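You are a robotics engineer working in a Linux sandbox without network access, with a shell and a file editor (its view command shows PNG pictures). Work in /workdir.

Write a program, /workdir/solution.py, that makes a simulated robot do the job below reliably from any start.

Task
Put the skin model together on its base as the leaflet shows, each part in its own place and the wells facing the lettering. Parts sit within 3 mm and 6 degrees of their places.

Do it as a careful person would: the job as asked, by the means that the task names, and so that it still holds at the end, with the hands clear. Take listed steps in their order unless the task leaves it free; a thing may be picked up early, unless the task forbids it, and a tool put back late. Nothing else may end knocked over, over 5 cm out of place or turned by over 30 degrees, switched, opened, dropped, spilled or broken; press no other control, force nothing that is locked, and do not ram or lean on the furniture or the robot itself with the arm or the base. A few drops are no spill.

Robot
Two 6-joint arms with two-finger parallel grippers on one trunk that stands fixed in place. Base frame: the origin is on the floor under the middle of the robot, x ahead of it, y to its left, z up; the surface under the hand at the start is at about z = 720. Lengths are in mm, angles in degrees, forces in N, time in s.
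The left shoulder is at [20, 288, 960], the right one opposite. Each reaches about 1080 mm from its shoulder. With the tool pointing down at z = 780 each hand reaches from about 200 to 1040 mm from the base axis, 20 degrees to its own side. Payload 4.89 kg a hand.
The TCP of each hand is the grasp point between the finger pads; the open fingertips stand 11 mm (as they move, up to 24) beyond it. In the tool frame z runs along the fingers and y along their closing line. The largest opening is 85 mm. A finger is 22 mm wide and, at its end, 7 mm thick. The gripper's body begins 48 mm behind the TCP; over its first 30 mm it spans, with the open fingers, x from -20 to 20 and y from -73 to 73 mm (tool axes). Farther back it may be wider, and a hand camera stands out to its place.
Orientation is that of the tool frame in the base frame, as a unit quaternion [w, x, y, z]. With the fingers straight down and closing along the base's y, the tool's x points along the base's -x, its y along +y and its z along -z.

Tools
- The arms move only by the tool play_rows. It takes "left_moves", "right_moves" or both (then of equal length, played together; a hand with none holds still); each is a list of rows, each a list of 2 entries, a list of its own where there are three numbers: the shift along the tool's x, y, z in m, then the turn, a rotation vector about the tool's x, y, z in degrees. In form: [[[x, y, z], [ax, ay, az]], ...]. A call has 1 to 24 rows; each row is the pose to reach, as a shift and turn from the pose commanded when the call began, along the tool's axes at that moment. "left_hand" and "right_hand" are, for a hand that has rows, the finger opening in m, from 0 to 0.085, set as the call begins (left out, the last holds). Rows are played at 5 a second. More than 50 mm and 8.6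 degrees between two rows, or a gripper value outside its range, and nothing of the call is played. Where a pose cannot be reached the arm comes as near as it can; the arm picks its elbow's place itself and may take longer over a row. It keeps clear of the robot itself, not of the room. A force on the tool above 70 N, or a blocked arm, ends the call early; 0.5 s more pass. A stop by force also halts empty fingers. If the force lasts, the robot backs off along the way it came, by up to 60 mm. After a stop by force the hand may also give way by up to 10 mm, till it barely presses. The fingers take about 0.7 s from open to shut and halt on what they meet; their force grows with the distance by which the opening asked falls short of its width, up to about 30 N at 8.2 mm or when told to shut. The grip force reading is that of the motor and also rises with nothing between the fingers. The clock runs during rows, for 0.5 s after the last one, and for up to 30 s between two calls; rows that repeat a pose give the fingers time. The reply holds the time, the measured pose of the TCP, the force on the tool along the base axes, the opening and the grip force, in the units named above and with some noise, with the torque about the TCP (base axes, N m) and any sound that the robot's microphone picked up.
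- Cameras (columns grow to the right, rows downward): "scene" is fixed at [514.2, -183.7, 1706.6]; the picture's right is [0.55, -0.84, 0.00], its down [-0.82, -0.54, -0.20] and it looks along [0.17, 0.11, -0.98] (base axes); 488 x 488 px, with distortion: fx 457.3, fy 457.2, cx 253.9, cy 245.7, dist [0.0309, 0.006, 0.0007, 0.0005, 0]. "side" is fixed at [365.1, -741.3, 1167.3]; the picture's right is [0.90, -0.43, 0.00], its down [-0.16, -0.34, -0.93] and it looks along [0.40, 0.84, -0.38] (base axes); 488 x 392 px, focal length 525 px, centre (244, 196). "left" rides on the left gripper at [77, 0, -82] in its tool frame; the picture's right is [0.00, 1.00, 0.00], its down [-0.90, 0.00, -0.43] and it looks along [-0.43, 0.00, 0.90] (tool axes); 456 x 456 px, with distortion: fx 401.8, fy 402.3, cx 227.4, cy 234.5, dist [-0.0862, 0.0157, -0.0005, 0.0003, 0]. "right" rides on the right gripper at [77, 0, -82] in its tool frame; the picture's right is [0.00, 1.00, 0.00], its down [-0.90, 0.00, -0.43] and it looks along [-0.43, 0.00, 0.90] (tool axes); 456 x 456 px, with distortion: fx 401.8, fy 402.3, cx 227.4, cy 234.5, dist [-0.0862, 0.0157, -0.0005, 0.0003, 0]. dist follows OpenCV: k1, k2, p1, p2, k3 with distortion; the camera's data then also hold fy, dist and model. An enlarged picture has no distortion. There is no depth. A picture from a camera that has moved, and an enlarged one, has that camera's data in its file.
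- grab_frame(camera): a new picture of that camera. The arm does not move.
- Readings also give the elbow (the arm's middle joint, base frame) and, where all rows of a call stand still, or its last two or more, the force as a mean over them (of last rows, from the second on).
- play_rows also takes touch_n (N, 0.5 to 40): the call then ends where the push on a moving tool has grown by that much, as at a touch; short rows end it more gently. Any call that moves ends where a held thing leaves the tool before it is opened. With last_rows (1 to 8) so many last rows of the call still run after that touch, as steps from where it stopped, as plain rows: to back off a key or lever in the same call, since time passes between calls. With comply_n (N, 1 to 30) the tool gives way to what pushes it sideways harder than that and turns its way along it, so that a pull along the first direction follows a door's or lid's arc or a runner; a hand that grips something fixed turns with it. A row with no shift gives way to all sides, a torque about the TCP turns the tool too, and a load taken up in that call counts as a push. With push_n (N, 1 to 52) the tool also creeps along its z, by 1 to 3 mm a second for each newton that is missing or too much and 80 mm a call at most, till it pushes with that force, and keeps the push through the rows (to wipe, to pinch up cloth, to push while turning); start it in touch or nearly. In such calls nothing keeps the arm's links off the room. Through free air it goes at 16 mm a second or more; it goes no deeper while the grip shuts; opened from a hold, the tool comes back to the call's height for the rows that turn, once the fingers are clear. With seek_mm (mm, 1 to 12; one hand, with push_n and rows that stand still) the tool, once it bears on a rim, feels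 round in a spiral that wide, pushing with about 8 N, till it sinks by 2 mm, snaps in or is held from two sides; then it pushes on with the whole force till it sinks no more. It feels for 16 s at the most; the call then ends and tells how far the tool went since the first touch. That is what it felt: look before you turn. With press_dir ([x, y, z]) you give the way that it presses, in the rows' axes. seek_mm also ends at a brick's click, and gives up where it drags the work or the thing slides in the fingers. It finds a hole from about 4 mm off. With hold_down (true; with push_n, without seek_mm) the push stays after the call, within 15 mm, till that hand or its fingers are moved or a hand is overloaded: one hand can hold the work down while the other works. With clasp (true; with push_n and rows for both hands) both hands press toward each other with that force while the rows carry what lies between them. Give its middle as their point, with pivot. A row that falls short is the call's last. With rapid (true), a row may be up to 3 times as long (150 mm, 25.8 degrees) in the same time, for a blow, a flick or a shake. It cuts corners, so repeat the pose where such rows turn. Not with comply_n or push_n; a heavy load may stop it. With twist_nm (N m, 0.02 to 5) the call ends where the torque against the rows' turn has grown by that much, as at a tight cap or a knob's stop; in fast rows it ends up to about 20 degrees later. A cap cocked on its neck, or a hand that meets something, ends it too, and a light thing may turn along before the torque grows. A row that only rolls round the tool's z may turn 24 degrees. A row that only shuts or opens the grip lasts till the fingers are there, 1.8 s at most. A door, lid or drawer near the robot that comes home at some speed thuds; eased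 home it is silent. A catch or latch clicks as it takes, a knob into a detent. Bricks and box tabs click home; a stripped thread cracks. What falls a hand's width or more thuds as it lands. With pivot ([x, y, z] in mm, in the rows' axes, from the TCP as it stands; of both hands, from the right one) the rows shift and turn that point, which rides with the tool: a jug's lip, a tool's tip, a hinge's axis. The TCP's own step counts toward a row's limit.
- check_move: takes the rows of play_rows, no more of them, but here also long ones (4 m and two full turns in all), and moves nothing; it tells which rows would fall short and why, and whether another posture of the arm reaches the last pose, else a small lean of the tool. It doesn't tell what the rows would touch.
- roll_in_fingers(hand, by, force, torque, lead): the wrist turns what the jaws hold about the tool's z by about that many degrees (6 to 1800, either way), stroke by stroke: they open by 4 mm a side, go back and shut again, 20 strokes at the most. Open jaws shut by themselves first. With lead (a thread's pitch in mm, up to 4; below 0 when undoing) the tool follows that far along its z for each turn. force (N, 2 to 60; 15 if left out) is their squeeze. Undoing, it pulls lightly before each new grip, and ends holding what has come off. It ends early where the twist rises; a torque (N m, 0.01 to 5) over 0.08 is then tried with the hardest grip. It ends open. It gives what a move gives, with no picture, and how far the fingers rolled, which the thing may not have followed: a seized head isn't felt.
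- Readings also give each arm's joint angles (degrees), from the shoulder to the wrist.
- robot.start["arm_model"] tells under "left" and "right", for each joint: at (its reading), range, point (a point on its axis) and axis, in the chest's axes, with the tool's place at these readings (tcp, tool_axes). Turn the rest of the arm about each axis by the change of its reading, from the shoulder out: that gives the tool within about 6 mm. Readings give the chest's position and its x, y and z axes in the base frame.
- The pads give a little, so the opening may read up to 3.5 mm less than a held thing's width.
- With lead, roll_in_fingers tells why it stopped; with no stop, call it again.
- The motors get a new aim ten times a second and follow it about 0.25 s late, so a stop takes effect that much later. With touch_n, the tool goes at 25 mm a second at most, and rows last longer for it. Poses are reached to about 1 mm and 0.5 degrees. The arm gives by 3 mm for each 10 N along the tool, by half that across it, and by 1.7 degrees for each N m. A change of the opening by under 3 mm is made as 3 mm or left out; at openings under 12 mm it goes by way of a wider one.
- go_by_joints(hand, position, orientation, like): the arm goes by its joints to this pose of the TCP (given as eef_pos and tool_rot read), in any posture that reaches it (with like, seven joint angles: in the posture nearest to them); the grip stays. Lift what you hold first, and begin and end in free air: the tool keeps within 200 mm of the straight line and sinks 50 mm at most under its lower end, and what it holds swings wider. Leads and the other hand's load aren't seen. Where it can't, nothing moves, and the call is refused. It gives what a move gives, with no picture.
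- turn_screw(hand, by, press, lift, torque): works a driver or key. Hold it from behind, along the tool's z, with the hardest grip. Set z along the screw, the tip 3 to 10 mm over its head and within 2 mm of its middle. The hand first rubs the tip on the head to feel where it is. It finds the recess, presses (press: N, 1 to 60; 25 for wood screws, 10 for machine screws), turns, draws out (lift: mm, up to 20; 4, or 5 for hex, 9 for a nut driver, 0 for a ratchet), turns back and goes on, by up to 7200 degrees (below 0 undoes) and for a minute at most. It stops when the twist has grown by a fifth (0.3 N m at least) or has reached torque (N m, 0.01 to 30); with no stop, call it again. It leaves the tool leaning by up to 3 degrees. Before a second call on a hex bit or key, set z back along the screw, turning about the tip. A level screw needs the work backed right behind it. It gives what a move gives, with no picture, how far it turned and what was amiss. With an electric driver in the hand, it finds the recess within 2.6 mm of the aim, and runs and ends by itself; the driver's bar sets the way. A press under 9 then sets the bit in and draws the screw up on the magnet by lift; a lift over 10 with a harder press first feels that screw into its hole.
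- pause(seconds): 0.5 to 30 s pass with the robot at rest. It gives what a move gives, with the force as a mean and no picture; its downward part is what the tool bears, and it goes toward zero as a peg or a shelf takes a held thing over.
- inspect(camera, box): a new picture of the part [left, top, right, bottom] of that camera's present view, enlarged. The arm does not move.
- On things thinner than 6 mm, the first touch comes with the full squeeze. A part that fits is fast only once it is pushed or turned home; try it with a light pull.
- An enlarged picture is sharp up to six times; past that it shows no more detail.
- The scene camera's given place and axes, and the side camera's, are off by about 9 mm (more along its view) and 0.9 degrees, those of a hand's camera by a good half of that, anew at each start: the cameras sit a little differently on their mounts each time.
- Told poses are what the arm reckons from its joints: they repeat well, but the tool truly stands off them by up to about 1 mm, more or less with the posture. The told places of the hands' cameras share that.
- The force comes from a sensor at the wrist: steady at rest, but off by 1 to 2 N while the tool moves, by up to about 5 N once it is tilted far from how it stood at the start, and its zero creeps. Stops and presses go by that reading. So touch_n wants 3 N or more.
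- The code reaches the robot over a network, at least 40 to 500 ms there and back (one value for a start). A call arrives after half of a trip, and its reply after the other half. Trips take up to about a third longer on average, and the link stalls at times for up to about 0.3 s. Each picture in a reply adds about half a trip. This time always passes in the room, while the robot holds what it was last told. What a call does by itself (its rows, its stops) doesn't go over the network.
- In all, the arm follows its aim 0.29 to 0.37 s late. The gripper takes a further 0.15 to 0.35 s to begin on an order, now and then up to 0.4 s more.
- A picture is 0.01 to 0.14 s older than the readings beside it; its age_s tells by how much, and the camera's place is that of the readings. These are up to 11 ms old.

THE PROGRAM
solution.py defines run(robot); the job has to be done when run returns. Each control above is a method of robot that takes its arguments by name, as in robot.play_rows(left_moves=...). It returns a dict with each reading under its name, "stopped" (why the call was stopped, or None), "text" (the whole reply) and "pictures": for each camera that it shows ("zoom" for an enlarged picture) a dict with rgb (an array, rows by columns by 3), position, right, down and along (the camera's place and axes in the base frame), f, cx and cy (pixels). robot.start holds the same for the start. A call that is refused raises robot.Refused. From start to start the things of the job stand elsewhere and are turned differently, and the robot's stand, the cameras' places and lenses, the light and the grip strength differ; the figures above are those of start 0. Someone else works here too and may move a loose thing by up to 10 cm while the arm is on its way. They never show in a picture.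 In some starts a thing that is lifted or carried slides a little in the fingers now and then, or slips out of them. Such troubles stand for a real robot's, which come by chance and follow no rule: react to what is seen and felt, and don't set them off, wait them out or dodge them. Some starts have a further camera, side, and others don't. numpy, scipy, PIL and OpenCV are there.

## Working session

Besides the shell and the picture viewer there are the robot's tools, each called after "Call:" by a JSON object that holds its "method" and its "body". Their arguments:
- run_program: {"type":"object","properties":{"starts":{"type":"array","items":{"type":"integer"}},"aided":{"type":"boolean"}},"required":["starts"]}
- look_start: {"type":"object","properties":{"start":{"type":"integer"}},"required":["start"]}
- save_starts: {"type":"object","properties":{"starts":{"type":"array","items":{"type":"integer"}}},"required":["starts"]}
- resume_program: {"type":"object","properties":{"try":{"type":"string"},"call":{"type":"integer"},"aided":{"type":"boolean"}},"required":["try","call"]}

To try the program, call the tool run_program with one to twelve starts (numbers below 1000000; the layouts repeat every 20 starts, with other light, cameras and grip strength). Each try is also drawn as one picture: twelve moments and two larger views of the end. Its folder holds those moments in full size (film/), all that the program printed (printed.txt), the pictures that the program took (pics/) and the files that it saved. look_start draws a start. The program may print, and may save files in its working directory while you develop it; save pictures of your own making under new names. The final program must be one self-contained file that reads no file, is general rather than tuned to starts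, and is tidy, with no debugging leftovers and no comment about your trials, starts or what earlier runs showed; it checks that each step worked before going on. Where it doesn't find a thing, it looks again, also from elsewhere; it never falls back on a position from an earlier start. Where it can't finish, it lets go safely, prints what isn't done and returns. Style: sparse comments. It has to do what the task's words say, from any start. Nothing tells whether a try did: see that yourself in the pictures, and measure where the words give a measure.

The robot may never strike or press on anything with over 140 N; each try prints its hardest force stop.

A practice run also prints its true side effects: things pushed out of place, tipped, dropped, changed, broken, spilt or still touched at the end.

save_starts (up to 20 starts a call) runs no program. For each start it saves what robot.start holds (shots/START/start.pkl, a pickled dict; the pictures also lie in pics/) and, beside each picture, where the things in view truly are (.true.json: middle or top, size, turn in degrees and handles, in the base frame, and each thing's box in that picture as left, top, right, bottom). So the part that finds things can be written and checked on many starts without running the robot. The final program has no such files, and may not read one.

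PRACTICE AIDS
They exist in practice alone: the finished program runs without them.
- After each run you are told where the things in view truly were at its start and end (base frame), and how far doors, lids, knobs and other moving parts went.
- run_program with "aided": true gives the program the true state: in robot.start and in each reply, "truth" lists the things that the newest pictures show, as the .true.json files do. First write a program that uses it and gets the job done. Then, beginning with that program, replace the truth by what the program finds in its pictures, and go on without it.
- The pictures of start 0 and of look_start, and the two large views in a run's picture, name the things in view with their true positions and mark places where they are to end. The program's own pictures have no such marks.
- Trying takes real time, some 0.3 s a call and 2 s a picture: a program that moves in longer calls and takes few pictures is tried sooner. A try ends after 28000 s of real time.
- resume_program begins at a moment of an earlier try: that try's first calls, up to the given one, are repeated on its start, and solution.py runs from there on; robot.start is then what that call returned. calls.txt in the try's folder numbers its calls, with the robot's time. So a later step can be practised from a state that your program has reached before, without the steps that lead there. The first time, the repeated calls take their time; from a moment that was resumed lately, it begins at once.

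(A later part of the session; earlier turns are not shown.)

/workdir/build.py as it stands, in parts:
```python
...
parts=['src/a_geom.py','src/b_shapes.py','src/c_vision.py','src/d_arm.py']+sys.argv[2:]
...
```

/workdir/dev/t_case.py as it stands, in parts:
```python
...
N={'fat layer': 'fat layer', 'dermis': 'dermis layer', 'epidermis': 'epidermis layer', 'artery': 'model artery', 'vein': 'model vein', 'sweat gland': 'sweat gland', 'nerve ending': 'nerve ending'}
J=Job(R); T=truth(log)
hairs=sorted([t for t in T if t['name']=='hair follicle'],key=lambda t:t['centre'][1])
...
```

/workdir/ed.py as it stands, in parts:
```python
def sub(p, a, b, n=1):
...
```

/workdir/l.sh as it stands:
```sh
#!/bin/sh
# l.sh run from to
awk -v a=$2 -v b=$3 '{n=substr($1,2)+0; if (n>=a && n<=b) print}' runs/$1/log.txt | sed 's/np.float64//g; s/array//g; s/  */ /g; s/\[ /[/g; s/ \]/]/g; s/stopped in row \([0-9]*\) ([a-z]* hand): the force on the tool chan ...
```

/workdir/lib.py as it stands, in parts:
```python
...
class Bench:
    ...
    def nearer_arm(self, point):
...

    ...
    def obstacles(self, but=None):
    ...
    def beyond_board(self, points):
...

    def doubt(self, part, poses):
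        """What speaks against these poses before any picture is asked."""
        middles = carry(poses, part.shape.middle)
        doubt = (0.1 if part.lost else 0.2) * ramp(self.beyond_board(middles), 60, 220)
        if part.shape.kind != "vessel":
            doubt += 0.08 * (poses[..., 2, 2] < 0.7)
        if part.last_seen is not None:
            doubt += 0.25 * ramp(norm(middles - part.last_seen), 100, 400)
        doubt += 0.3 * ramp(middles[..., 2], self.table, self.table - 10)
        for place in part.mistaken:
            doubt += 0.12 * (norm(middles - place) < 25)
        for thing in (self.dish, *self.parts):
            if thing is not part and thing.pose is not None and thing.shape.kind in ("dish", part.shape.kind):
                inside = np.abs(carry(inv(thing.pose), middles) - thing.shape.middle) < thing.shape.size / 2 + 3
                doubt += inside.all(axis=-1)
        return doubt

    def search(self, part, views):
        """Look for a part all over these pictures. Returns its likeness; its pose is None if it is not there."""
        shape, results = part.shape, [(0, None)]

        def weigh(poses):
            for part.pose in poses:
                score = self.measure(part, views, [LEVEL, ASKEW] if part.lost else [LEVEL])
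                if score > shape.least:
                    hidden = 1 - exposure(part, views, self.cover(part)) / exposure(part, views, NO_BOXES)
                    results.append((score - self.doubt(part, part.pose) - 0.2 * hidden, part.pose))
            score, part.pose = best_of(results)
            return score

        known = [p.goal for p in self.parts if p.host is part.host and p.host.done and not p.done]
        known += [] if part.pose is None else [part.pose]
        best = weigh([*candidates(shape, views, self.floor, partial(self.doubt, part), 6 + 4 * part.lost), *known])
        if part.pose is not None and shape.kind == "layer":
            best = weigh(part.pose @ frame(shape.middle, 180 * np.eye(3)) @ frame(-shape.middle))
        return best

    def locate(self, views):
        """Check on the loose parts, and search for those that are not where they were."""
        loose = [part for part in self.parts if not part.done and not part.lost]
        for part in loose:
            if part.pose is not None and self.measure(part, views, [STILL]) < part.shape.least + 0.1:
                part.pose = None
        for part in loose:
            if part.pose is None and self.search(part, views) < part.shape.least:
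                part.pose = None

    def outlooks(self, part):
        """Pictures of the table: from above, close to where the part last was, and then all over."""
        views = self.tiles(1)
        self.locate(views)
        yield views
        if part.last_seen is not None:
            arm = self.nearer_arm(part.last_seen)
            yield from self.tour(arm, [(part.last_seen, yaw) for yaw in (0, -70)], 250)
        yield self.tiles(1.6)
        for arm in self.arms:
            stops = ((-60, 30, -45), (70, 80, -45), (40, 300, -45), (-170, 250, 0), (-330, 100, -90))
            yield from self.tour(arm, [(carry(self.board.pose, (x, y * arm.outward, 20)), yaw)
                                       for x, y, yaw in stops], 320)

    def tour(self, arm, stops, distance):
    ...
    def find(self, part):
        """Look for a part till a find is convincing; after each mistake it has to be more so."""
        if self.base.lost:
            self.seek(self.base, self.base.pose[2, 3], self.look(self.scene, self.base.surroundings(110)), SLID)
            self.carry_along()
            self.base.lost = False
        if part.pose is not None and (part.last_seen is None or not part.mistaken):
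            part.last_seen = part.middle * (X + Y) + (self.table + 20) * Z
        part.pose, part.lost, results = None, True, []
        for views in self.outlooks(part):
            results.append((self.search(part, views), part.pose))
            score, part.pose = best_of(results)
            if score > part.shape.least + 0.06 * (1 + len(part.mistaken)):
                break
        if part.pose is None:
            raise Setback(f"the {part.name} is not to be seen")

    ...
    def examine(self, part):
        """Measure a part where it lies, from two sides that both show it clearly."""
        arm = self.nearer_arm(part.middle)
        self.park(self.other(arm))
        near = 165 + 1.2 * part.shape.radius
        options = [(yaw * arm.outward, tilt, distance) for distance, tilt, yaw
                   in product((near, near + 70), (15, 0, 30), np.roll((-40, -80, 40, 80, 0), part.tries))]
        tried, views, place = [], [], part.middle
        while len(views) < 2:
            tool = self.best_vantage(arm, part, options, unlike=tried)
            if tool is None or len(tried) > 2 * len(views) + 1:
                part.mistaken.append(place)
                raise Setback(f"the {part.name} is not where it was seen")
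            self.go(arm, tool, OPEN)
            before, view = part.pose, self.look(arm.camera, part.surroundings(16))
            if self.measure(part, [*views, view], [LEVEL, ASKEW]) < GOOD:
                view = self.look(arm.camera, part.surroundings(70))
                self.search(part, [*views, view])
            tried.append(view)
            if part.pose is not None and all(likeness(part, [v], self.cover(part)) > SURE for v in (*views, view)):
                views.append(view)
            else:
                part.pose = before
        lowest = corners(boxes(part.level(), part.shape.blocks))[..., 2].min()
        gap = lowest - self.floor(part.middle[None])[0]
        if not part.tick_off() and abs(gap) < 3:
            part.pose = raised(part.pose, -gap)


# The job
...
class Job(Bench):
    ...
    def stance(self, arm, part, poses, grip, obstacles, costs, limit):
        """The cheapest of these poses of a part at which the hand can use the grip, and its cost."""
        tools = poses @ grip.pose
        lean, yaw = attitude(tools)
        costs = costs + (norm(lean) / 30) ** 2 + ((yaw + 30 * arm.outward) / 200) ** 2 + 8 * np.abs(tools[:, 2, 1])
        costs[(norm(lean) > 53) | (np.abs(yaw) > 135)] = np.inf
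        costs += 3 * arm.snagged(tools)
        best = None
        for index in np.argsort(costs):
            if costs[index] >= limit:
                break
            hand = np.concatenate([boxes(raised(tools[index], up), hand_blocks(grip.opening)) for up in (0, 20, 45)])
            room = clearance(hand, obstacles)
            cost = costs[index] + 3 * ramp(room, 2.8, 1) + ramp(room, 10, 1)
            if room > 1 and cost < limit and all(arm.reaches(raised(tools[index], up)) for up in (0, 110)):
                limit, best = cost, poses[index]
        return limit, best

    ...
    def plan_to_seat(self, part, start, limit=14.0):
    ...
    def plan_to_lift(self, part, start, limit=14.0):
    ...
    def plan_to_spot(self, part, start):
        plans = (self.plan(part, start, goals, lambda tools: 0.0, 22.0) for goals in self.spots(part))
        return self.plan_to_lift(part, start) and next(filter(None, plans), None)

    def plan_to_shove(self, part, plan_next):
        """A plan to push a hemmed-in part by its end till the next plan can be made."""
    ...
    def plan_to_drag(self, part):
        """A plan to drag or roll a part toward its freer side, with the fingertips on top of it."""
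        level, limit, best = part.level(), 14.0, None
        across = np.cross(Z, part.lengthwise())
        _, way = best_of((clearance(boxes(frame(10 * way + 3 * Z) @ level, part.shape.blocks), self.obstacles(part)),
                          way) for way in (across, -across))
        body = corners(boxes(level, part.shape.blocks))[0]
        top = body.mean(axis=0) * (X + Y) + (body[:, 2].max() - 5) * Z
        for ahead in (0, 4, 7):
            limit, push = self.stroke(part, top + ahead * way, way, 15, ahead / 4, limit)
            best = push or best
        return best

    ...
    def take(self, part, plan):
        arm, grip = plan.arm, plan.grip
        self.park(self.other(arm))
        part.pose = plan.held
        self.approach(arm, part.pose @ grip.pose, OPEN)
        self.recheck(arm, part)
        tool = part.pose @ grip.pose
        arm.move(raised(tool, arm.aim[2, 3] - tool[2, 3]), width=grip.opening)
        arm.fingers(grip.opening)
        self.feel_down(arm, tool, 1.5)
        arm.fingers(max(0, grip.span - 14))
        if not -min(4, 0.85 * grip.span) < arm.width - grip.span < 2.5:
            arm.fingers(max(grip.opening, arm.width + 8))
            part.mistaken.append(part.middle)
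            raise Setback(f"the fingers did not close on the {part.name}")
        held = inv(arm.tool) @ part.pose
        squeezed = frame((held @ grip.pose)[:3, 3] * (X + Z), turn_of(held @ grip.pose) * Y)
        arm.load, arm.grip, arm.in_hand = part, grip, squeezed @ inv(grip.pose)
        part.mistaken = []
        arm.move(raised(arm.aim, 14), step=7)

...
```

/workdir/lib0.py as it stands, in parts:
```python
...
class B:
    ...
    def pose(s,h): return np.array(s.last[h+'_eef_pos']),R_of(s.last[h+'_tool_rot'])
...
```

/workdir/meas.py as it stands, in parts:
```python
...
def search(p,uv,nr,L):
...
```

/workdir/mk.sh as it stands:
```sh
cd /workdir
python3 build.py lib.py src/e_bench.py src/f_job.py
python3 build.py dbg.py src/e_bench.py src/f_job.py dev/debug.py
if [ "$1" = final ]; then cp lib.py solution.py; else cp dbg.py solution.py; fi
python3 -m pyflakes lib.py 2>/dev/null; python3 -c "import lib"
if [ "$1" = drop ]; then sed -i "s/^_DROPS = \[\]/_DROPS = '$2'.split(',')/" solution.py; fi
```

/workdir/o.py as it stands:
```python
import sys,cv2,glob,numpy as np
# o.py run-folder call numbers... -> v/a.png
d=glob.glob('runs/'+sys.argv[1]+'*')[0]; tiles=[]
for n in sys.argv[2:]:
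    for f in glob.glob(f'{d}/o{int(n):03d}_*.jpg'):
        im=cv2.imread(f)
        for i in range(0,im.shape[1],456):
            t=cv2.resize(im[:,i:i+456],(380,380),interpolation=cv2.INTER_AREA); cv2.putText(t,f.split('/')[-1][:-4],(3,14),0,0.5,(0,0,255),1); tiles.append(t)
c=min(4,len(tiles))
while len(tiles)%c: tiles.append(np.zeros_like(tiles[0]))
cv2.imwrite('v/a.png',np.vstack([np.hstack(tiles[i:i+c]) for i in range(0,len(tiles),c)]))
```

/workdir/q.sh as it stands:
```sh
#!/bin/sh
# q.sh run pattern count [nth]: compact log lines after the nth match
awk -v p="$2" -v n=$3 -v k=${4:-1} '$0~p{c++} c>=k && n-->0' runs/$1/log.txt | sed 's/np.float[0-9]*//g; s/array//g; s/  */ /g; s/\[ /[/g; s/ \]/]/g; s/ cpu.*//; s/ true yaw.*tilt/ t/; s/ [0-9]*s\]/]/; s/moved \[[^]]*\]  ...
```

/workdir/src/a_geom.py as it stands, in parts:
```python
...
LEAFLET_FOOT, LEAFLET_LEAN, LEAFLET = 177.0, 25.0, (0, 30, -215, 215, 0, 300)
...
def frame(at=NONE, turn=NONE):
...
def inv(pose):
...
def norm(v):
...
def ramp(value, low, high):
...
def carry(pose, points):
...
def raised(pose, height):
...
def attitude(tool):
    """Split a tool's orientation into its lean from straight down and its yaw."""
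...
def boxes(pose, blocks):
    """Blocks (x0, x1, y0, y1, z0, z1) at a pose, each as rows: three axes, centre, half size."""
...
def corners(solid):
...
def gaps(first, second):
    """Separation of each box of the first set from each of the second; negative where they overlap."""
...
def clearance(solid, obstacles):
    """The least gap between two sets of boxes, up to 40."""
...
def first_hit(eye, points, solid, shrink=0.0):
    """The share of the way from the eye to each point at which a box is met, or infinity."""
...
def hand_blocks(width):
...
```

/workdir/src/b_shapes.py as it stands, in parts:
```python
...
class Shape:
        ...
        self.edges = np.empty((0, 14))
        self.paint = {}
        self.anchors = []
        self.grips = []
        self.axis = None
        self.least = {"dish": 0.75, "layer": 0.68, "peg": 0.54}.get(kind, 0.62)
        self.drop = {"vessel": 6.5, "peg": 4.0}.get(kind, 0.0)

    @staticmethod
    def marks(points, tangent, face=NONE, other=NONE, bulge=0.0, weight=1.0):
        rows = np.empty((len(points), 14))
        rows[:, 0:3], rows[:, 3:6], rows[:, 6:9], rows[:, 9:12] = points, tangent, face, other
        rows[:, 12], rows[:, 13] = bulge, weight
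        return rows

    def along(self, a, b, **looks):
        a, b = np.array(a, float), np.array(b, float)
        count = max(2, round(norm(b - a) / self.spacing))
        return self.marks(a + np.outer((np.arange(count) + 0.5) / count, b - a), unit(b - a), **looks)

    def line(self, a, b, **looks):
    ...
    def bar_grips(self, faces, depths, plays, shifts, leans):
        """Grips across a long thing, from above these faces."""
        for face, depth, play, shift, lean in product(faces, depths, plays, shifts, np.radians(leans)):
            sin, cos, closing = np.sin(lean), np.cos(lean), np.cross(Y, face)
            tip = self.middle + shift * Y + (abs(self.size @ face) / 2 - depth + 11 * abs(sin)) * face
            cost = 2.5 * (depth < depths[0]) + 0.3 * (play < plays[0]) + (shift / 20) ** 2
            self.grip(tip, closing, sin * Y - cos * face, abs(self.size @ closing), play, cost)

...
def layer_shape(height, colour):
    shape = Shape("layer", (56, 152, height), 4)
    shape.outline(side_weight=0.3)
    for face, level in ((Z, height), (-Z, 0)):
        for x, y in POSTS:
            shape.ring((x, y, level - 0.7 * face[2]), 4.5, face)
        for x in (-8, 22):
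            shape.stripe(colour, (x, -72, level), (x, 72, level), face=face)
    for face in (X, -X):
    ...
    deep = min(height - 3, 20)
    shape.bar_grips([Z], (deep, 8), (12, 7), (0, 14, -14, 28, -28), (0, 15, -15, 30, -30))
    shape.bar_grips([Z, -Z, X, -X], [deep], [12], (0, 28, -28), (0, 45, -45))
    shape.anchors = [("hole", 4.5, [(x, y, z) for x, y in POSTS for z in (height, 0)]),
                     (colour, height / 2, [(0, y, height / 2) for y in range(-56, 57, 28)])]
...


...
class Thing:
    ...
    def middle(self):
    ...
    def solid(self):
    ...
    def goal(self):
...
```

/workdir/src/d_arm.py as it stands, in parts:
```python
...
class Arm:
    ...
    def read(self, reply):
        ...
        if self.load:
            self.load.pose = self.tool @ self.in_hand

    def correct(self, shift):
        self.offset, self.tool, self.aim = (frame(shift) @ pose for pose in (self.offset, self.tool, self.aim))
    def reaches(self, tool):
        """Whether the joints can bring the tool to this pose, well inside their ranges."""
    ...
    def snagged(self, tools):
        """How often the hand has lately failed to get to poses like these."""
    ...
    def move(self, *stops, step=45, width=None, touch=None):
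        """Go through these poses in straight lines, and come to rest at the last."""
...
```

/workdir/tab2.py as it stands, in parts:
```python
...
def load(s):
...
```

```bash
cd /workdir && ./q.sh 023_start97 "advance fat layer done=True" 62; grep -h "confirm artery\|confirm vein" runs/02[0-3]*/log.txt | sed 's/.*confirm //; s/z-axis.*err/err/; s/ true.*//' | awk '{$1=$1};1' | sed 's/\[ /[/g' | head -0
```

```text
[93] advance fat layer done=True (([0, 0, 0]), (1.307402510329465e-17))
[97] examine artery 0.93 at [751.5 138.6 739.3] z [-2.5 0.9] err [1.5 -1.4 -2.7] t 0
[99] examine artery 0.96 at [749.8 140.5 742.4] z [-0.1 -0.6] err [-0.2 0.5 0.4] t 0
[99] plan_to_seat artery 1.5 left grip [0 0 26.3] open 20.0 pick [-0 -0.1] -0 place [0 0] -0 at [704.9 -43.5 776.8]
[102] recheck artery 0.96 at [750.1 140.3 742.4] z [-0.1 0] err [0.1 0.3 0.4] t 0
[105] play left [750.1, 139.7, 761.9] F [0.2, -0.5, 0.7] w 20.1 
[106] play left [750.1, 139.7, 762.0] F [0.1, -0.4, 0.4] w 11.5 
[113] model fat layer 0.97 best 0.97 moved [0.1 -0 -0]
[113] check_load artery 0.94 at [705.1 -43.6 809.3] z [0.1 0.1] err [0.1 0.4 0.3] t 0
[115] play left [704.9, -44.1, 800.3] F [-0.1, -0.4, 1.3] w 11.5 TOUCH4
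[121] model fat layer 0.97 best 0.97 moved [0.1 -0 -0]
[121] confirm artery 0.89 at [704.5 -43.6 776.2] z [-0.1 0.1] err [-0.5 0.4 0.2] t 0
[122] advance artery done=True (([0, 0, 0]), (1.3074025103293943e-17))
[126] examine vein 0.96 at [750.2 -259.6 742.1] z [-0.6 0.7] err [0.2 0.4 0.1] t 0
[129] examine vein 0.96 at [749.7 -259.6 742.7] z [-0.2 0.7] err [-0.3 0.4 0.7] t 0
[129] plan_to_seat vein 1.5 right grip [0 0 26.3] open 20.0 pick [-0 -0.2] -0 place [0 -0] -0 at [704.8 -75.5 776.8]
[132] recheck vein 0.96 at [750.1 -259.4 742.7] z [-0.2 0] err [0.1 0.6 0.7] t 0
[135] play right [750.1, -259.0, 763.6] F [-0.2, -0.1, -0.3] w 19.5 
[136] play right [750.2, -259.0, 763.7] F [0.0, 0.1, 0.0] w 11.5 
[139] TEST DROP vein [749.9 -259.4 805.2]
[140] SETBACK test drop of the vein
[147] search epidermis 0.91 (([800.1, -59.6, 737.6]), (1.0)) err [-0.9 0.4 3.6] t 0
[147] search vein 0.88 (([751.9, -261.8, 733]), (1.0)) err [1.9 -1.8 -9] t 0
[150] examine vein 0.87 at [748.4 -266.9 735.2] z [-3.1 0.2] err [-1.6 -6.9 -6.8] t 0
[150] examine vein 0.67 at [748.3 -270.1 731.7] z [-15.9 18.3] err [-1.7 -10.1 -10.3] t 0
[153] examine vein 0.92 at [749.7 -259.8 742.7] z [-0.1 0] err [-0.3 0.2 0.7] t 0
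[153] examine vein 0.92 at [749.6 -259.8 742.8] z [-0 6.6] err [-0.4 0.2 0.8] t 0
[153] advance vein done=False
[155] examine artery 0.96 at [704.2 -43.8 776.1] z [-0 0] err [-0.8 0.2 0.1] t 0
[157] examine artery 0.96 at [704.2 -43.8 776.1] z [-0.1 0] err [-0.8 0.2 0.1] t 0
[157] advance artery done=True (([0, 0, 0]), (1.3074025103293943e-17))
[160] examine vein 0.93 at [749.5 -259.6 742.7] z [-0.2 0] err [-0.5 0.4 0.7] t 0
[162] examine vein 0.93 at [749.8 -259.7 742.4] z [-0.2 0] err [-0.2 0.3 0.4] t 0
[162] plan_to_seat vein 1.5 right grip [0 0 26.3] open 20.0 pick [0 -0.2] 0 place [0 0] -0 at [704.8 -75.5 776.8]
[165] recheck vein 0.96 at [749.8 -259.6 742.4] z [-0.2 -0] err [-0.2 0.4 0.4] t 0
[168] play right [749.4, -258.7, 763.5] F [0.0, -0.3, -0.1] w 20.5 
[169] play right [749.5, -258.7, 763.5] F [0.0, -0.1, -0.3] w 11.5 
[176] model fat layer 0.95 best 0.96 moved [0.1 0 -0]
[176] check_load vein 0.89 at [704.6 -76.2 809.5] z [-0 -0.1] err [-0.4 -0.2 0.5] t 0
[178] play right [704.6, -74.8, 800.7] F [0.0, -0.1, 0.2] w 11.5 TOUCH5
[184] model fat layer 0.97 best 0.96 moved [0.1 -0.1 -0]
[184] confirm vein 0.91 at [704.7 -75.2 776.1] z [-0 -0.2] err [-0.3 0.8 0.1] t 0
[185] advance vein done=True (([0, 0, 0]), (1.3074025103293943e-17))
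[187] examine dermis 0.98 at [869.2 -189.7 747.3] z [-0.3 -0] err [-0.8 0.3 1.3] t 0
[189] examine dermis 0.99 at [870.1 -189.5 746.3] z [-0.5 -0.2] err [0.1 0.5 0.3] t 0
[189] plan_to_seat dermis 0.3 right grip [0 0 35.9] open 68.0 pick [0.2 -0.5] 90 place [-0 0] 90 at [704.9 -59.5 776.5]
[192] recheck dermis 0.98 at [870 -189.3 747.1] z [-0.5 -0.2] err [-0 0.7 1.1] t 0
[195] play right [869.5, -188.9, 765.5] F [-0.3, -0.5, 0.0] w 67.9 
[196] play right [869.6, -188.8, 765.8] F [-0.9, 0.3, 0.4] w 56.1 
[202] model fat layer 0.95 best 0.95 moved [0 -0.1 0]
[202] check_load dermis 0.96 at [705 -59.8 863.1] z [0.7 -0] err [-1 0.2 1.1] t 1
[204] play right [704.9, -59.3, 858.7] F [0.0, -0.5, -2.8] w 56.1 TOUCH5
[207] model fat layer 0.93 best 0.93 moved [0 -0.1 0]
[207] check_load dermis 0.96 at [705 -59.4 843.8] z [0 -0.3] err [-1 0.6 0.8] t 0
[209] play right [704.8, -59.1, 852.5] F [-0.3, 0.1, -2.6] w 56.1 
[211] model fat layer 0.92 best 0.92 moved [0 -0 0]
[211] check_load dermis 0.97 at [705 -59.4 834] z [0 -0.4] err [-1 0.6 1] t 0
[212] play right [704.9, -58.9, 814.0] F [-1.2, 0.1, -2.5] w 56.1 TOUCH12
[218] model fat layer 0.83 best 0.84 moved [0.3 -0 0]
[218] confirm dermis 0.97 at [705.2 -59.6 794.6] z [-0.2 -0.1] err [-0.8 0.4 0.6] t 0
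[219] advance dermis done=True (([0, 0, 0]), (1.307402510329465e-17))
[222] examine gland 0.91 at [688.3 -348.9 745.2] z [0.1 -0.1] err [-1.7 0.1 2.2] t 0
```

```bash
cd /workdir && ./q.sh 023_start80 "advance fat layer done=True" 200 | grep -v "  model\|^.* play .*w 0.0" | awk '/advance dermis done=True/{print; exit} {print}' | tail -52; ./q.sh 023_start97 "advance right hair done=True" 18 2
```

```text
[85] model fat layer 0.97 best 0.97 moved [0.1 -0 -0]
[85] check_load artery 0.97 at [705.4 6.3 809.5] z [0.7 0] err [0.4 0.3 0.5] t 1
[87] play left [705.7, 6.1, 800.9] F [0.9, 0.3, 0.7] w 11.5 TOUCH5
[93] model fat layer 0.97 best 0.97 moved [0.1 -0.1 -0]
[93] confirm artery 0.87 at [705.9 6.4 776.3] z [-0.2 -0.1] err [-0.1 0.4 0.3] t 23
[94] advance artery done=True (([0, 0, 0]), (4.2557136206161675e-18))
[98] examine vein 0.86 at [751.5 -208.8 740.2] z [-2.3 -0] err [1.5 1.2 -1.8] t 0
[100] examine vein 0.91 at [750.3 -210.1 742.5] z [-0.2 0.3] err [0.3 -0.1 0.5] t 0
[100] plan_to_seat vein 1.5 right grip [0 0 26.3] open 20.0 pick [0 -0.2] 0 place [0 0] -0 at [705.3 -26 777]
[103] recheck vein 0.97 at [750.6 -210.1 742.5] z [-0.3 -0] err [0.6 -0.1 0.5] t 0
[106] play right [750.2, -210.2, 762.5] F [-0.5, 0.5, 1.1] w 19.6 
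[107] play right [750.2, -210.2, 762.5] F [-0.2, 0.7, 1.0] w 11.5 
[110] TEST DROP vein [733.8 -140.3 854.2]
[111] SETBACK test drop of the vein
[118] search vein 0.94 (([733.9, -138.9, 732]), (1.0)) err [0.9 0.1 -2] t 98
[121] examine vein 0.93 at [733.8 -138.9 734] z [-1 0.2] err [0.8 0.1 -0] t 98
[121] examine vein 0.94 at [732.9 -139.9 735.7] z [0.2 0.1] err [-0.1 -0.9 1.7] t 98
[123] examine vein 0.92 at [733.5 -139.2 734.5] z [-0.4 0.2] err [0.5 -0.2 0.5] t 98
[123] examine vein 0.92 at [733.5 -139.2 734.5] z [-0.3 -0.3] err [0.5 -0.2 0.5] t 98
[123] advance vein done=False
[126] examine artery 0.79 at [706.4 5.9 775.8] z [-0.5 0] err [0.4 -0.1 -0.2] t 23
[126] examine artery 0.68 at [707.7 5.9 774.2] z [-1.3 0] err [1.7 -0.1 -1.8] t 23
[127] search artery 0.90 (([702.2, 5.7, 780.9]), (1.0)) err [-3.8 -0.3 4.9] t 23
[129] examine artery 0.97 at [706.1 5.9 776.2] z [-0.2 -0.8] err [0.1 -0.1 0.2] t 23
[129] advance artery done=True (([0, 0, 0]), (4.2557136206161675e-18))
[133] examine vein 0.95 at [732.9 -139.7 735.2] z [-0 0.2] err [-0.1 -0.7 1.2] t 98
[136] examine vein 0.96 at [733.4 -139.2 734.4] z [-0.2 0.2] err [0.4 -0.2 0.4] t 98
[136] plan_to_seat vein 3.4 right grip [0 -4.2 27.8] open 20.0 pick [-0.1 9.8] 0 place [0 10] -0 at [705.3 -26 777]
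[138] recheck vein 0.97 at [733.6 -139.3 734.8] z [-0.2 -0] err [0.6 -0.3 0.8] t 98
[141] play right [737.5, -138.6, 756.5] F [0.3, 0.0, -0.3] w 19.6 
[142] play right [737.6, -138.5, 756.5] F [-0.5, -0.5, -0.8] w 11.8 
[149] model fat layer 0.96 best 0.96 moved [-0 -0.3 -0]
[149] check_load vein 0.89 at [704.6 -25.6 809.2] z [0 -0.4] err [-0.4 0.4 1.2] t 97
[151] play right [709.9, -26.4, 802.2] F [0.6, -1.2, 0.7] w 11.8 TOUCH5
[157] model fat layer 0.96 best 0.96 moved [-0 -0.3 0]
[157] confirm vein 0.90 at [705.5 -26.5 776.3] z [-0.2 -0.5] err [0.5 0.5 0.3] t 90
[158] advance vein done=True (([0, 0, 0]), (4.2557136206161675e-18))
[160] examine dermis 0.98 at [899.7 -180.4 747.1] z [-0.2 0] err [-0.3 -0.4 1.1] t 0
[162] examine dermis 0.99 at [900 -180.2 746.8] z [-0.2 -0.1] err [-0 -0.2 0.8] t 0
[162] plan_to_seat dermis 0.6 right grip [0 0 35.9] open 68.0 pick [0.1 -0.2] 92 place [-0 0] 90 at [705.3 -10 776.7]
[165] recheck dermis 0.98 at [900.3 -180 746.9] z [-0.2 -0.1] err [0.3 -0 0.9] t 0
[168] play right [899.9, -179.7, 765.0] F [-0.3, -0.1, 0.2] w 68.1 
[169] play right [899.7, -179.7, 765.1] F [-1.0, -0.4, 0.4] w 55.9 
[175] model fat layer 0.94 best 0.94 moved [-0.1 -0.1 0]
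[175] check_load dermis 0.98 at [705.4 -9.8 862.2] z [0.1 0] err [0.4 0.2 1.2] t 0
[177] play right [704.8, -10.1, 851.5] F [-0.3, 0.8, -1.7] w 55.9 
[179] model fat layer 0.91 best 0.91 moved [-0.1 -0.1 0]
[179] check_load dermis 0.98 at [705.2 -10.3 833.4] z [-0.2 0] err [0.2 0.7 0.4] t 0
[180] play right [705.3, -9.8, 812.7] F [-0.4, -0.4, 0.1] w 55.9 
[186] model fat layer 0.83 best 0.85 moved [0 -0.3 0]
[186] confirm dermis 0.97 at [705.7 -10.3 794.8] z [-0.4 -0.1] err [0.7 -0.3 0.8] t 0
[187] advance dermis done=True (([0, 0, 0]), (4.255713620615462e-18))
[522] advance right hair done=True (([0, 0, 0]), (1.307402510329465e-17))
[525] examine epidermis 0.98 at [802.8 46.9 735.8] z [-0.4 -0.2] err [-0.2 0.9 1.8] t 0
[527] examine epidermis 0.96 at [802.9 46.4 735.1] z [-0.4 -0] err [-0.1 0.4 1.1] t 0
[527] plan_to_seat epidermis 1.7 left grip [0 14 22.9] open 68.0 pick [0 -0.4] -91 place [-0 -0] -90 at [704.9 -59.5 812.5]
[530] recheck epidermis 0.98 at [803 46.3 735.3] z [-0.5 -0] err [-0 0.3 1.3] t 0
[533] play left [803.5, 59.5, 750.9] F [-0.7, -0.8, 0.3] w 68.5 
[534] play left [803.5, 59.5, 751.1] F [-0.6, -0.7, 0.2] w 56.1 
[540] model dermis 0.87 best 0.87 moved [0.1 0 0]
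[540] check_load epidermis 0.97 at [704.2 -59.4 883.5] z [0.8 0.2] err [-0.8 -0.4 0.5] t 1
[542] play left [705.5, -45.2, 869.8] F [-0.7, -0.8, -0.4] w 56.1 
[544] model dermis 0.84 best 0.84 moved [0 0 0]
[544] check_load epidermis 0.95 at [705.1 -58.8 854.3] z [0 0] err [-0.9 0.2 0.3] t 0
[545] play left [704.7, -46.0, 835.0] F [-0.6, -0.6, 3.5] w 56.1 
[551] model dermis 0.84 best 0.84 moved [-0.1 -0.1 0]
[551] confirm epidermis 0.91 at [704.6 -59.9 819.7] z [-0.3 -0.2] err [-0.4 1.1 1.7] t 0
[552] advance epidermis done=True (([0, 0, 0]), (1.307402510329465e-17))
```

```bash
cd /workdir && ./l.sh 023_start99 640 870 | grep -v "  model\|seek base" | sed 's/ cpu.*//; s/ true yaw.*tilt/ t/; s/moved \[[^]]*\] //; s/ [0-9]*s\]/]/' | grep "plan_\|SETBACK\|TOUCH\|recheck\|advance" | cut -c1-170 | head -60
```

```text
[647] advance right hair done=False
[652] advance sweat gland done=True (([0., 0., 0.]), (1.971611772320748e-19))
[656] advance nerve ending done=True (([0., 0., 0.]), (1.971611772320748e-19))
[660] advance left hair done=True (([0., 0., 0.]), (1.971611772320748e-19))
[667] plan_to_seat right hair none
[667] plan_to_spot right hair 7.7 right grip [0 -20.1 58.] open 15.3 pick [12 -37.9] 18 place [-25 43.3] 30 at [485.3 -119.7 720.]
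[670] recheck right hair 0.92 at [669.4 -264.1 727.2] z-axis [-72.5 -17.5] err [-0.6 -0.1 0.2] t 90
[673] play right [646.4, -271.1, 757.0] F [-0.5, -0.5, 0.7] w 14.8 TOUCH12
[673] SETBACK the fingers met something on their way down
[685] plan_to_seat right hair none
[685] plan_to_spot right hair 10.8 left grip [0 -20.1 58.] open 15.3 pick [12.1 -38.2] 18 place [12.9 48.3] -15 at [485.3 -119.7 720.]
[689] recheck right hair 0.93 at [669.9 -264.3 727.] z-axis [-72.3 -17.7] err [-0.1 -0.3 0.] t 90
[689] recheck right hair 0.93 at [670 -264.3 727.] z-axis [-72.3 -17.7] err [-0 -0.3 0.] t 90
[692] play left [646.6, -272.2, 756.1] F [0.1, 0.1, -1.3] w 15.2 TOUCH12
[692] SETBACK the fingers met something on their way down
[705] plan_to_seat right hair none
[705] plan_to_spot right hair 11.2 right grip [0 -20.1 58.] open 15.3 pick [12.2 -38.2] 18 place [-25 43.3] 30 at [485.3 -119.7 720.]
[708] recheck right hair 0.92 at [669.2 -264.2 727.] z-axis [-72.6 -17.4] err [-0.8 -0.2 0.] t 90
[708] recheck right hair 0.92 at [669.2 -264.2 727.] z-axis [-72.6 -17.4] err [-0.8 -0.2 0.] t 90
[711] play right [646.9, -271.4, 755.1] F [-0.6, 0.0, -0.5] w 15.2 TOUCH13
[711] SETBACK the fingers met something on their way down
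[723] plan_to_seat right hair none
[723] plan_to_spot right hair 13.7 left grip [0 -20.1 58.] open 15.3 pick [12.1 -38.2] 18 place [12.9 48.3] -15 at [485.3 -119.7 720.]
[727] recheck right hair 0.91 at [670.6 -264.2 727.] z-axis [-72.4 -17.6] err [0.6 -0.2 0.] t 90
[727] recheck right hair 0.91 at [670.7 -264.2 727.] z-axis [-72.4 -17.6] err [0.7 -0.2 0.] t 90
[730] play left [647.7, -271.1, 753.9] F [-0.1, 0.4, -0.2] w 14.8 TOUCH15
[730] SETBACK the fingers met something on their way down
[743] plan_to_seat right hair none
[743] plan_to_spot right hair 14.0 right grip [0 -20.1 58.] open 15.3 pick [12.1 -38.1] 18 place [-25 43.3] 30 at [485.3 -119.7 720.]
[746] recheck right hair 0.92 at [669.5 -264.2 727.1] z-axis [-72.5 -17.5] err [-0.5 -0.2 0.1] t 90
[746] recheck right hair 0.92 at [669.5 -264.2 727.1] z-axis [-72.5 -17.5] err [-0.5 -0.2 0.1] t 90
[749] play right [646.7, -271.4, 754.4] F [-0.6, -0.1, -0.3] w 15.2 TOUCH14
[749] SETBACK the fingers met something on their way down
[761] plan_to_seat right hair none
[761] plan_to_spot right hair 16.4 left grip [0 -20.1 58.] open 15.3 pick [12 -38.] 18 place [12.9 48.3] -15 at [485.3 -119.7 720.]
[765] recheck right hair 0.90 at [670.1 -264.2 727.1] z-axis [-72.4 -17.6] err [0.1 -0.2 0.1] t 90
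[765] recheck right hair 0.90 at [670.2 -264.2 727.1] z-axis [-72.4 -17.6] err [0.2 -0.2 0.1] t 90
[768] play left [648.1, -270.8, 752.8] F [0.2, 0.3, -1.5] w 15.2 TOUCH15
[768] SETBACK the fingers met something on their way down
[782] plan_to_seat right hair none
[782] plan_to_spot right hair 17.2 right grip [0 -20.1 58.] open 15.3 pick [12.1 -38.3] 18 place [-25 43.3] 30 at [485.3 -119.7 720.]
[785] recheck right hair 0.93 at [669.6 -264 727.] z-axis [-72.6 -17.4] err [-0.4 0 0.] t 90
[788] play right [647.3, -271.0, 753.2] F [-0.9, -0.1, -0.3] w 15.2 TOUCH14
[788] SETBACK the fingers met something on their way down
[801] plan_to_seat right hair none
[801] plan_to_spot right hair 19.8 left grip [0 -20.1 58.] open 15.3 pick [12.2 -38.2] 18 place [12.9 48.3] -15 at [485.3 -119.7 720.]
[805] recheck right hair 0.91 at [670 -264.1 727.] z-axis [-72.4 -17.6] err [0 -0.1 0.] t 90
[805] recheck right hair 0.91 at [670 -264.1 727.] z-axis [-72.4 -17.6] err [0 -0.1 0.] t 90
[808] play left [647.1, -271.4, 751.6] F [-0.1, -0.1, -1.8] w 14.8 TOUCH15
[808] SETBACK the fingers met something on their way down
[821] plan_to_seat right hair none
[821] plan_to_spot right hair 20.1 right grip [0 -20.1 58.] open 15.3 pick [12.1 -38.2] 18 place [-25 43.3] 30 at [485.3 -119.7 720.]
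[824] recheck right hair 0.92 at [669.4 -264.4 727.] z-axis [-72.5 -17.5] err [-0.6 -0.4 0.] t 90
[824] recheck right hair 0.92 at [669.3 -264.5 727.] z-axis [-72.5 -17.5] err [-0.7 -0.5 0.] t 90
[827] play right [646.7, -271.9, 751.9] F [-0.6, 0.5, -0.7] w 15.2 TOUCH13
[827] SETBACK the fingers met something on their way down
[839] plan_to_seat right hair none
[839] plan_to_spot right hair 2.4 right grip [0 -12.4 34.] open 78 pick [0 -0.] 108 place [0 -0.] -0 at [485.3 -153.7 727.]
[843] recheck right hair 0.96 at [670.3 -264.1 727.] z-axis [-72.4 -17.6] err [0.3 -0.1 0.] t 90
[846] play right [670.5, -264.1, 745.3] F [0.2, 0.9, 1.9] w 78.4 TOUCH15
```

```bash
cd /workdir && python3 o.py 023_start99 664 667 670 843; ls runs/023_start99 | grep "o66\|o67\|o84"
```

```text
o660_examine.jpg
o664_examine.jpg
o667_examine.jpg
o670_recheck.jpg
o843_recheck.jpg
```

View /workdir/v/a.png

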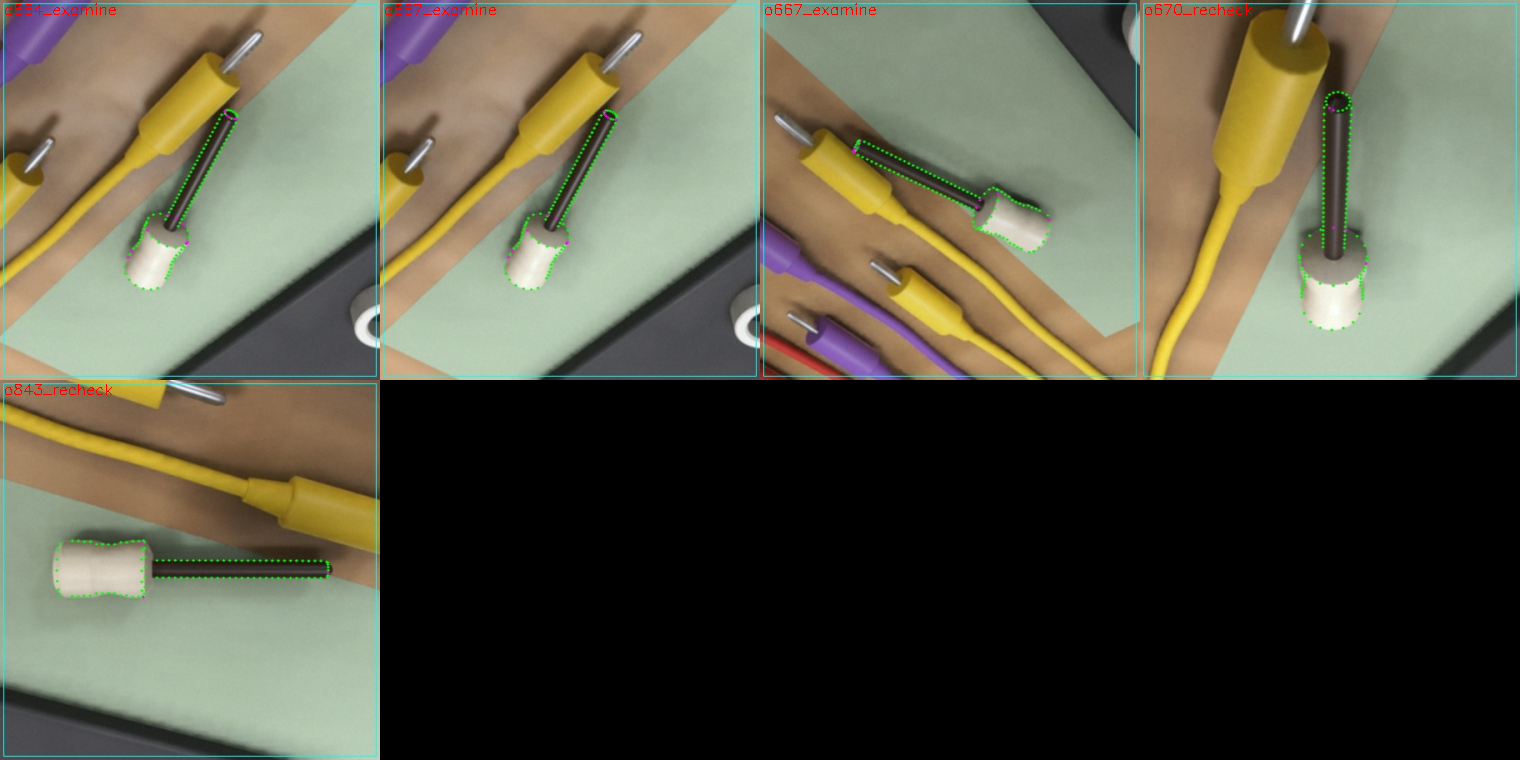

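```bash
cd /workdir && cat ed.py && cp -r src src_v2 && cat > e1.py <<'E'
from ed import *
# where a part certainly was last; searches are anchored explicitly
sub(E,'''    def doubt(self, part, poses):
        """What speaks against these poses before any picture is asked."""
        middles = carry(poses, part.shape.middle)
        doubt = (0.1 if part.lost else 0.2) * ramp(self.beyond_board(middles), 60, 220)
''','''    def doubt(self, part, near, poses):
        """What speaks against these poses before any picture is asked."""
        middles = carry(poses, part.shape.middle)
        doubt = (0.1 if part.lost else 0.2) * ramp(self.beyond_board(middles), 60, 220)
        doubt += 0.15 * (carry(inv(self.board.pose), middles)[..., 0] > LEAFLET_FOOT - 8)
''')
sub(E,'''        if part.last_seen is not None:
            doubt += 0.25 * ramp(norm(middles - part.last_seen), 100, 400)
''','''        if near is not None:
            doubt += 0.25 * ramp(norm((middles - near)[..., :2]), 100, 400)
''')
sub(E,'''    def search(self, part, views):
        """Look for a part all over these pictures. Returns its likeness; its pose is None if it is not there."""
        shape, results = part.shape, [(0, None)]
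''','''    def search(self, part, views, near):
        """Look for a part all over these pictures. Returns its likeness; its pose is None if it is not there."""
        shape, results, doubt = part.shape, [(0, None)], partial(self.doubt, part, near)
''')
sub(E,"score - self.doubt(part, part.pose) - 0.2","score - doubt(part.pose) - 0.2")
sub(E,"self.floor, partial(self.doubt, part), 6 + 4","self.floor, doubt, 6 + 4")
sub(E,"self.search(part, views) < part.shape.least:","self.search(part, views, part.last_seen) < part.shape.least:")
sub(E,'''            arm = self.nearer_arm(part.last_seen)
            yield from self.tour(arm, [(part.last_seen, yaw) for yaw in (0, -70)], 250)
''','''            below = part.last_seen * (X + Y) + (self.table + 20) * Z
            yield from self.tour(self.nearer_arm(below), [(below, yaw) for yaw in (0, -70)], 250)
''')
sub(E,'''        if part.pose is not None and (part.last_seen is None or not part.mistaken):
            part.last_seen = part.middle * (X + Y) + (self.table + 20) * Z
''','')
sub(E,"results.append((self.search(part, views), part.pose))","results.append((self.search(part, views, part.last_seen), part.pose))")
sub(E,"tried, views, place = [], [], part.middle","tried, views = [], []")
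sub(E,"part.mistaken.append(place)\n                raise","part.mistaken.append(part.middle)\n                raise")
sub(E,"self.search(part, [*views, view])","self.search(part, [*views, view], carry(before, part.shape.middle))")
sub(E,'''            part.pose = raised(part.pose, -gap)
''','''            part.pose = raised(part.pose, -gap)
        part.last_seen = part.middle
''')
sub(D,'''            self.load.pose = self.tool @ self.in_hand
''','''            self.load.pose = self.tool @ self.in_hand
            self.load.last_seen = self.load.middle
''')
# what one hand met, the other would meet too
sub(F,'''    @staticmethod
    def feel_down(arm, tool, short):
        if not arm.move(tool, step=5, touch=4) and norm(arm.tool[:3, 3] - tool[:3, 3]) > short:
            arm.snags.append(tool)
''','''    def feel_down(self, arm, tool, short):
        if not arm.move(tool, step=5, touch=4) and norm(arm.tool[:3, 3] - tool[:3, 3]) > short:
            for either in self.arms:
                either.snags.append(tool)
''')
sub(F,"costs += 3 * arm.snagged(tools)","costs += 5 * arm.snagged(tools)")
# shallow grips
sub(B,"cost = 2.5 * (depth < depths[0]) + 0.3","cost = 2.5 * depths.index(depth) + 0.3")
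sub(B,'''    shape.bar_grips([Z], (deep, 8), (12, 7), (0, 14, -14, 28, -28), (0, 15, -15, 30, -30))
''','''    shape.bar_grips([Z], (deep, 8), (12, 7), (0, 14, -14, 28, -28), (0, 15, -15, 30, -30))
    shape.bar_grips([Z, -Z], (deep, 7, 4), [6], (0, 28, -28), [0])
''')
sub(F,'''        return self.plan_to_lift(part, start) and next(filter(None, plans), None)''','''        return self.plan_to_lift(part, start, 30.0) and next(filter(None, plans), None)''')
sub(F,'''        body = corners(boxes(level, part.shape.blocks))[0]
        top = body.mean(axis=0) * (X + Y) + (body[:, 2].max() - 5) * Z
''','''        body = boxes(level, part.shape.blocks[:1])
        above = body[0, 3] + 200 * Z
        top = above - (200 * first_hit(above, body[:, 3], body) + 5) * Z
''')
E
PYTHONPATH=. python3 e1.py && sh mk.sh && cat > dev/t_lean.py <<'E'
from t_case import *
from collections import Counter
rng=np.random.default_rng(int(sys.argv[2]) if len(sys.argv)>2 else 0)
for k in (0,3,8):
    C=Counter(); worst=0
    for trial in range(int(sys.argv[1])):
        by=rng.choice([-60,40,140]); J.base.pose=frame((705,by,728)); J.board.pose=frame((765,by,720))
        for i,p in enumerate(J.parts):
            t=[t for t in T if t['name']==N[p.name]][0] if p.name in N else hairs[i==6]
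            p.pose=frame(np.array(t['centre'])+(by+10)*Y,(t['yaw']+(90 if p.shape.kind=='layer' else 0))*Z)@frame(-p.shape.middle); p.done=False
            if i<k: p.pose=p.goal; p.done=True
        p=J.parts[k]
        while 1:
            side=rng.choice([1,1,-1]); th=rng.uniform(24,60); dy=rng.uniform(-120,120)
            P=frame((705+side*(53.5+22/np.tan(np.radians(th))),by+dy,728),side*th*Y)@frame((-28*side,0,0))
            if rng.random()<.25: P=P@frame(p.shape.middle,180*Y)@frame(-p.shape.middle)
            p.pose=P
            others=np.concatenate([q.solid for q in J.parts if q is not p]+[J.board.solid[1:],J.base.solid[1:]])
            if clearance(p.solid,others)>0: break
        st=p.pose; seq=[]
        for _ in range(4):
            t0=time.time()
            if J.plan_to_seat(p,p.pose): seq.append('seat'); break
            elif q:=J.plan_to_shove(p,J.plan_to_seat): seq.append('shove'); p.pose=q.goal
            elif q:=J.plan_to_spot(p,p.pose): seq.append('spot%d'%round(q.goal[2,2])); p.pose=q.goal
            elif q:=J.plan_to_shove(p,J.plan_to_lift): seq.append('push'); p.pose=q.goal
            else: seq.append('drag' if J.plan_to_drag(p) else 'FAIL'); break
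            worst=max(worst,time.time()-t0)
        C[tuple(seq)]+=1
        if seq[-1]!='seat': print('  ',p.name,by,'side',side,'tilt %.0f dy %.0f'%(th,dy),round(st[2,2]),seq,flush=True)
    print(p.name,dict(C),'worst %.0fs'%worst,flush=True)
E
cd dev && time python3 t_lean.py 24
```

```text
def sub(p, a, b, n=1):
    s=open(p).read(); assert s.count(a)>=1, (p,a); open(p,'w').write(s.replace(a,b) if n==0 else s.replace(a,b,n))
def span(p, a, b, new):
    s=open(p).read(); i=s.index(a); j=s.index(b,i) if b else len(s); open(p,'w').write(s[:i]+new+s[j:])
A,B,C,D,E,F=['/workdir/src/'+n+'.py' for n in 'a_geom b_shapes c_vision d_arm e_bench f_job'.split()]
G='/workdir/dev/debug.py'
   fat layer 140 side -1 tilt 55 dy 10 1 ['drag']
   fat layer -60 side -1 tilt 54 dy 69 -1 ['drag']
   fat layer 140 side -1 tilt 54 dy -118 1 ['drag']
fat layer {('seat',): 12, ('drag',): 3, ('spot-1', 'spot0', 'spot1', 'seat'): 4, ('spot0', 'spot0', 'spot1', 'seat'): 3, ('spot0', 'spot1', 'seat'): 2} worst 7s
dermis {('seat',): 17, ('spot-1', 'spot0', 'spot1', 'seat'): 6, ('spot0', 'spot1', 'seat'): 1} worst 7s
   epidermis -60 side 1 tilt 31 dy -49 1 ['drag']
   epidermis 140 side 1 tilt 33 dy -55 1 ['drag']
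   epidermis 140 side 1 tilt 38 dy -42 1 ['drag']
   epidermis 40 side 1 tilt 31 dy -7 1 ['drag']
   epidermis -60 side 1 tilt 37 dy -40 1 ['drag']
   epidermis -60 side 1 tilt 33 dy 78 1 ['drag']
   epidermis 40 side 1 tilt 29 dy -90 1 ['drag']
   epidermis 140 side 1 tilt 33 dy -70 1 ['drag']
   epidermis 40 side 1 tilt 37 dy 82 1 ['drag']
   epidermis 40 side 1 tilt 30 dy -6 1 ['drag']
   epidermis 40 side 1 tilt 30 dy -27 1 ['drag']
epidermis {('seat',): 9, ('spot0', 'spot0', 'spot1', 'seat'): 2, ('drag',): 11, ('spot1', 'seat'): 1, ('spot0', 'spot1', 'seat'): 1} worst 10s
real	5m23.540s
user	5m19.867s
sys	0m0.125s
```

```bash
cd /workdir/dev && cat > t_why.py <<'E'
from t_case import *
by=40; J.base.pose=frame((705,by,728)); J.board.pose=frame((765,by,720))
for p in J.parts: p.pose=p.goal; p.done=True
p=J.parts[8]; p.done=False
for th in (25,30,35,40,45,50):
    p.pose=frame((705+53.5+22/np.tan(np.radians(th)),by-30,728),th*Y)@frame((-28,0,0))
    obs=J.obstacles(p); best=[]
    for g in p.shape.grips:
        tool=p.pose@g.pose; lean,yaw=attitude(tool)
        if norm(lean)>53: continue
        hand=np.concatenate([boxes(raised(tool,up),hand_blocks(g.opening)) for up in (0,20,45)])
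        G=gaps(hand,obs); i,j=np.unravel_index(G.argmin(),G.shape)
        best.append((round(G.min(),1),g.pose[:3,3].round(),g.opening,int(i)%12,int(i)//12,obs[j,3].round(),round(yaw),[a.reaches(tool) and a.reaches(raised(tool,110)) for a in J.arms]))
    best.sort(key=lambda b:-b[0]); print(th,p.middle.round())
    for b in best[:3]: print('   ',b)
E
python3 t_why.py
```

```text
25 [783.  10. 746.]
    (np.float64(5.0), array([  0., -28.,  29.]), np.float64(62.0), 0, 0, array([765.,  40., 724.]), -90, [np.False_, np.False_])
    (np.float64(5.0), array([  0., -28.,  29.]), np.float64(62.0), 1, 0, array([765.,  40., 724.]), 90, [np.False_, np.False_])
    (np.float64(2.2), array([  0., -28.,  26.]), np.float64(62.0), 0, 0, array([765.,  40., 724.]), -90, [np.False_, np.False_])
30 [776.  10. 748.]
    (np.float64(3.7), array([  0., -28.,  29.]), np.float64(62.0), 0, 0, array([765.,  40., 724.]), -90, [np.False_, np.False_])
    (np.float64(3.7), array([  0., -28.,  29.]), np.float64(62.0), 1, 0, array([765.,  40., 724.]), 90, [np.False_, np.False_])
    (np.float64(1.1), array([  0., -28.,  26.]), np.float64(62.0), 0, 0, array([765.,  40., 724.]), -90, [np.False_, np.False_])
35 [771.  10. 749.]
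    (np.float64(2.5), array([  0., -28.,  29.]), np.float64(62.0), 0, 0, array([765.,  40., 724.]), -90, [np.False_, np.False_])
    (np.float64(2.5), array([  0., -28.,  29.]), np.float64(62.0), 1, 0, array([765.,  40., 724.]), 90, [np.False_, np.False_])
    (np.float64(0.0), array([  0., -28.,  26.]), np.float64(62.0), 0, 0, array([765.,  40., 724.]), -90, [np.False_, np.False_])
40 [767.  10. 751.]
    (np.float64(1.2), array([  0., -28.,  29.]), np.float64(62.0), 0, 0, array([765.,  40., 724.]), -90, [np.False_, np.False_])
    (np.float64(1.2), array([  0., -28.,  29.]), np.float64(62.0), 1, 0, array([765.,  40., 724.]), 90, [np.False_, np.False_])
    (np.float64(-1.1), array([  0., -28.,  26.]), np.float64(62.0), 0, 0, array([765.,  40., 724.]), -90, [np.False_, np.False_])
45 [765.  10. 752.]
    (np.float64(-0.1), array([  0., -28.,  29.]), np.float64(62.0), 0, 0, array([765.,  40., 724.]), -90, [np.False_, np.False_])
    (np.float64(-0.1), array([  0., -28.,  29.]), np.float64(62.0), 1, 0, array([765.,  40., 724.]), 90, [np.False_, np.False_])
    (np.float64(-2.2), array([  0., -28.,  26.]), np.float64(62.0), 0, 0, array([765.,  40., 724.]), -90, [np.False_, np.False_])
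50 [764.  10. 754.]
    (np.float64(-2.1), array([ 0.,  0., 29.]), np.float64(62.0), 2, 0, array([765.,  40., 724.]), -90, [np.False_, np.False_])
    (np.float64(-2.1), array([ 0.,  0., 29.]), np.float64(62.0), 3, 0, array([765.,  40., 724.]), 90, [np.False_, np.False_])
    (np.float64(-2.1), array([ 0., 28., 29.]), np.float64(62.0), 2, 0, array([765.,  40., 724.]), -90, [np.False_, np.False_])
```

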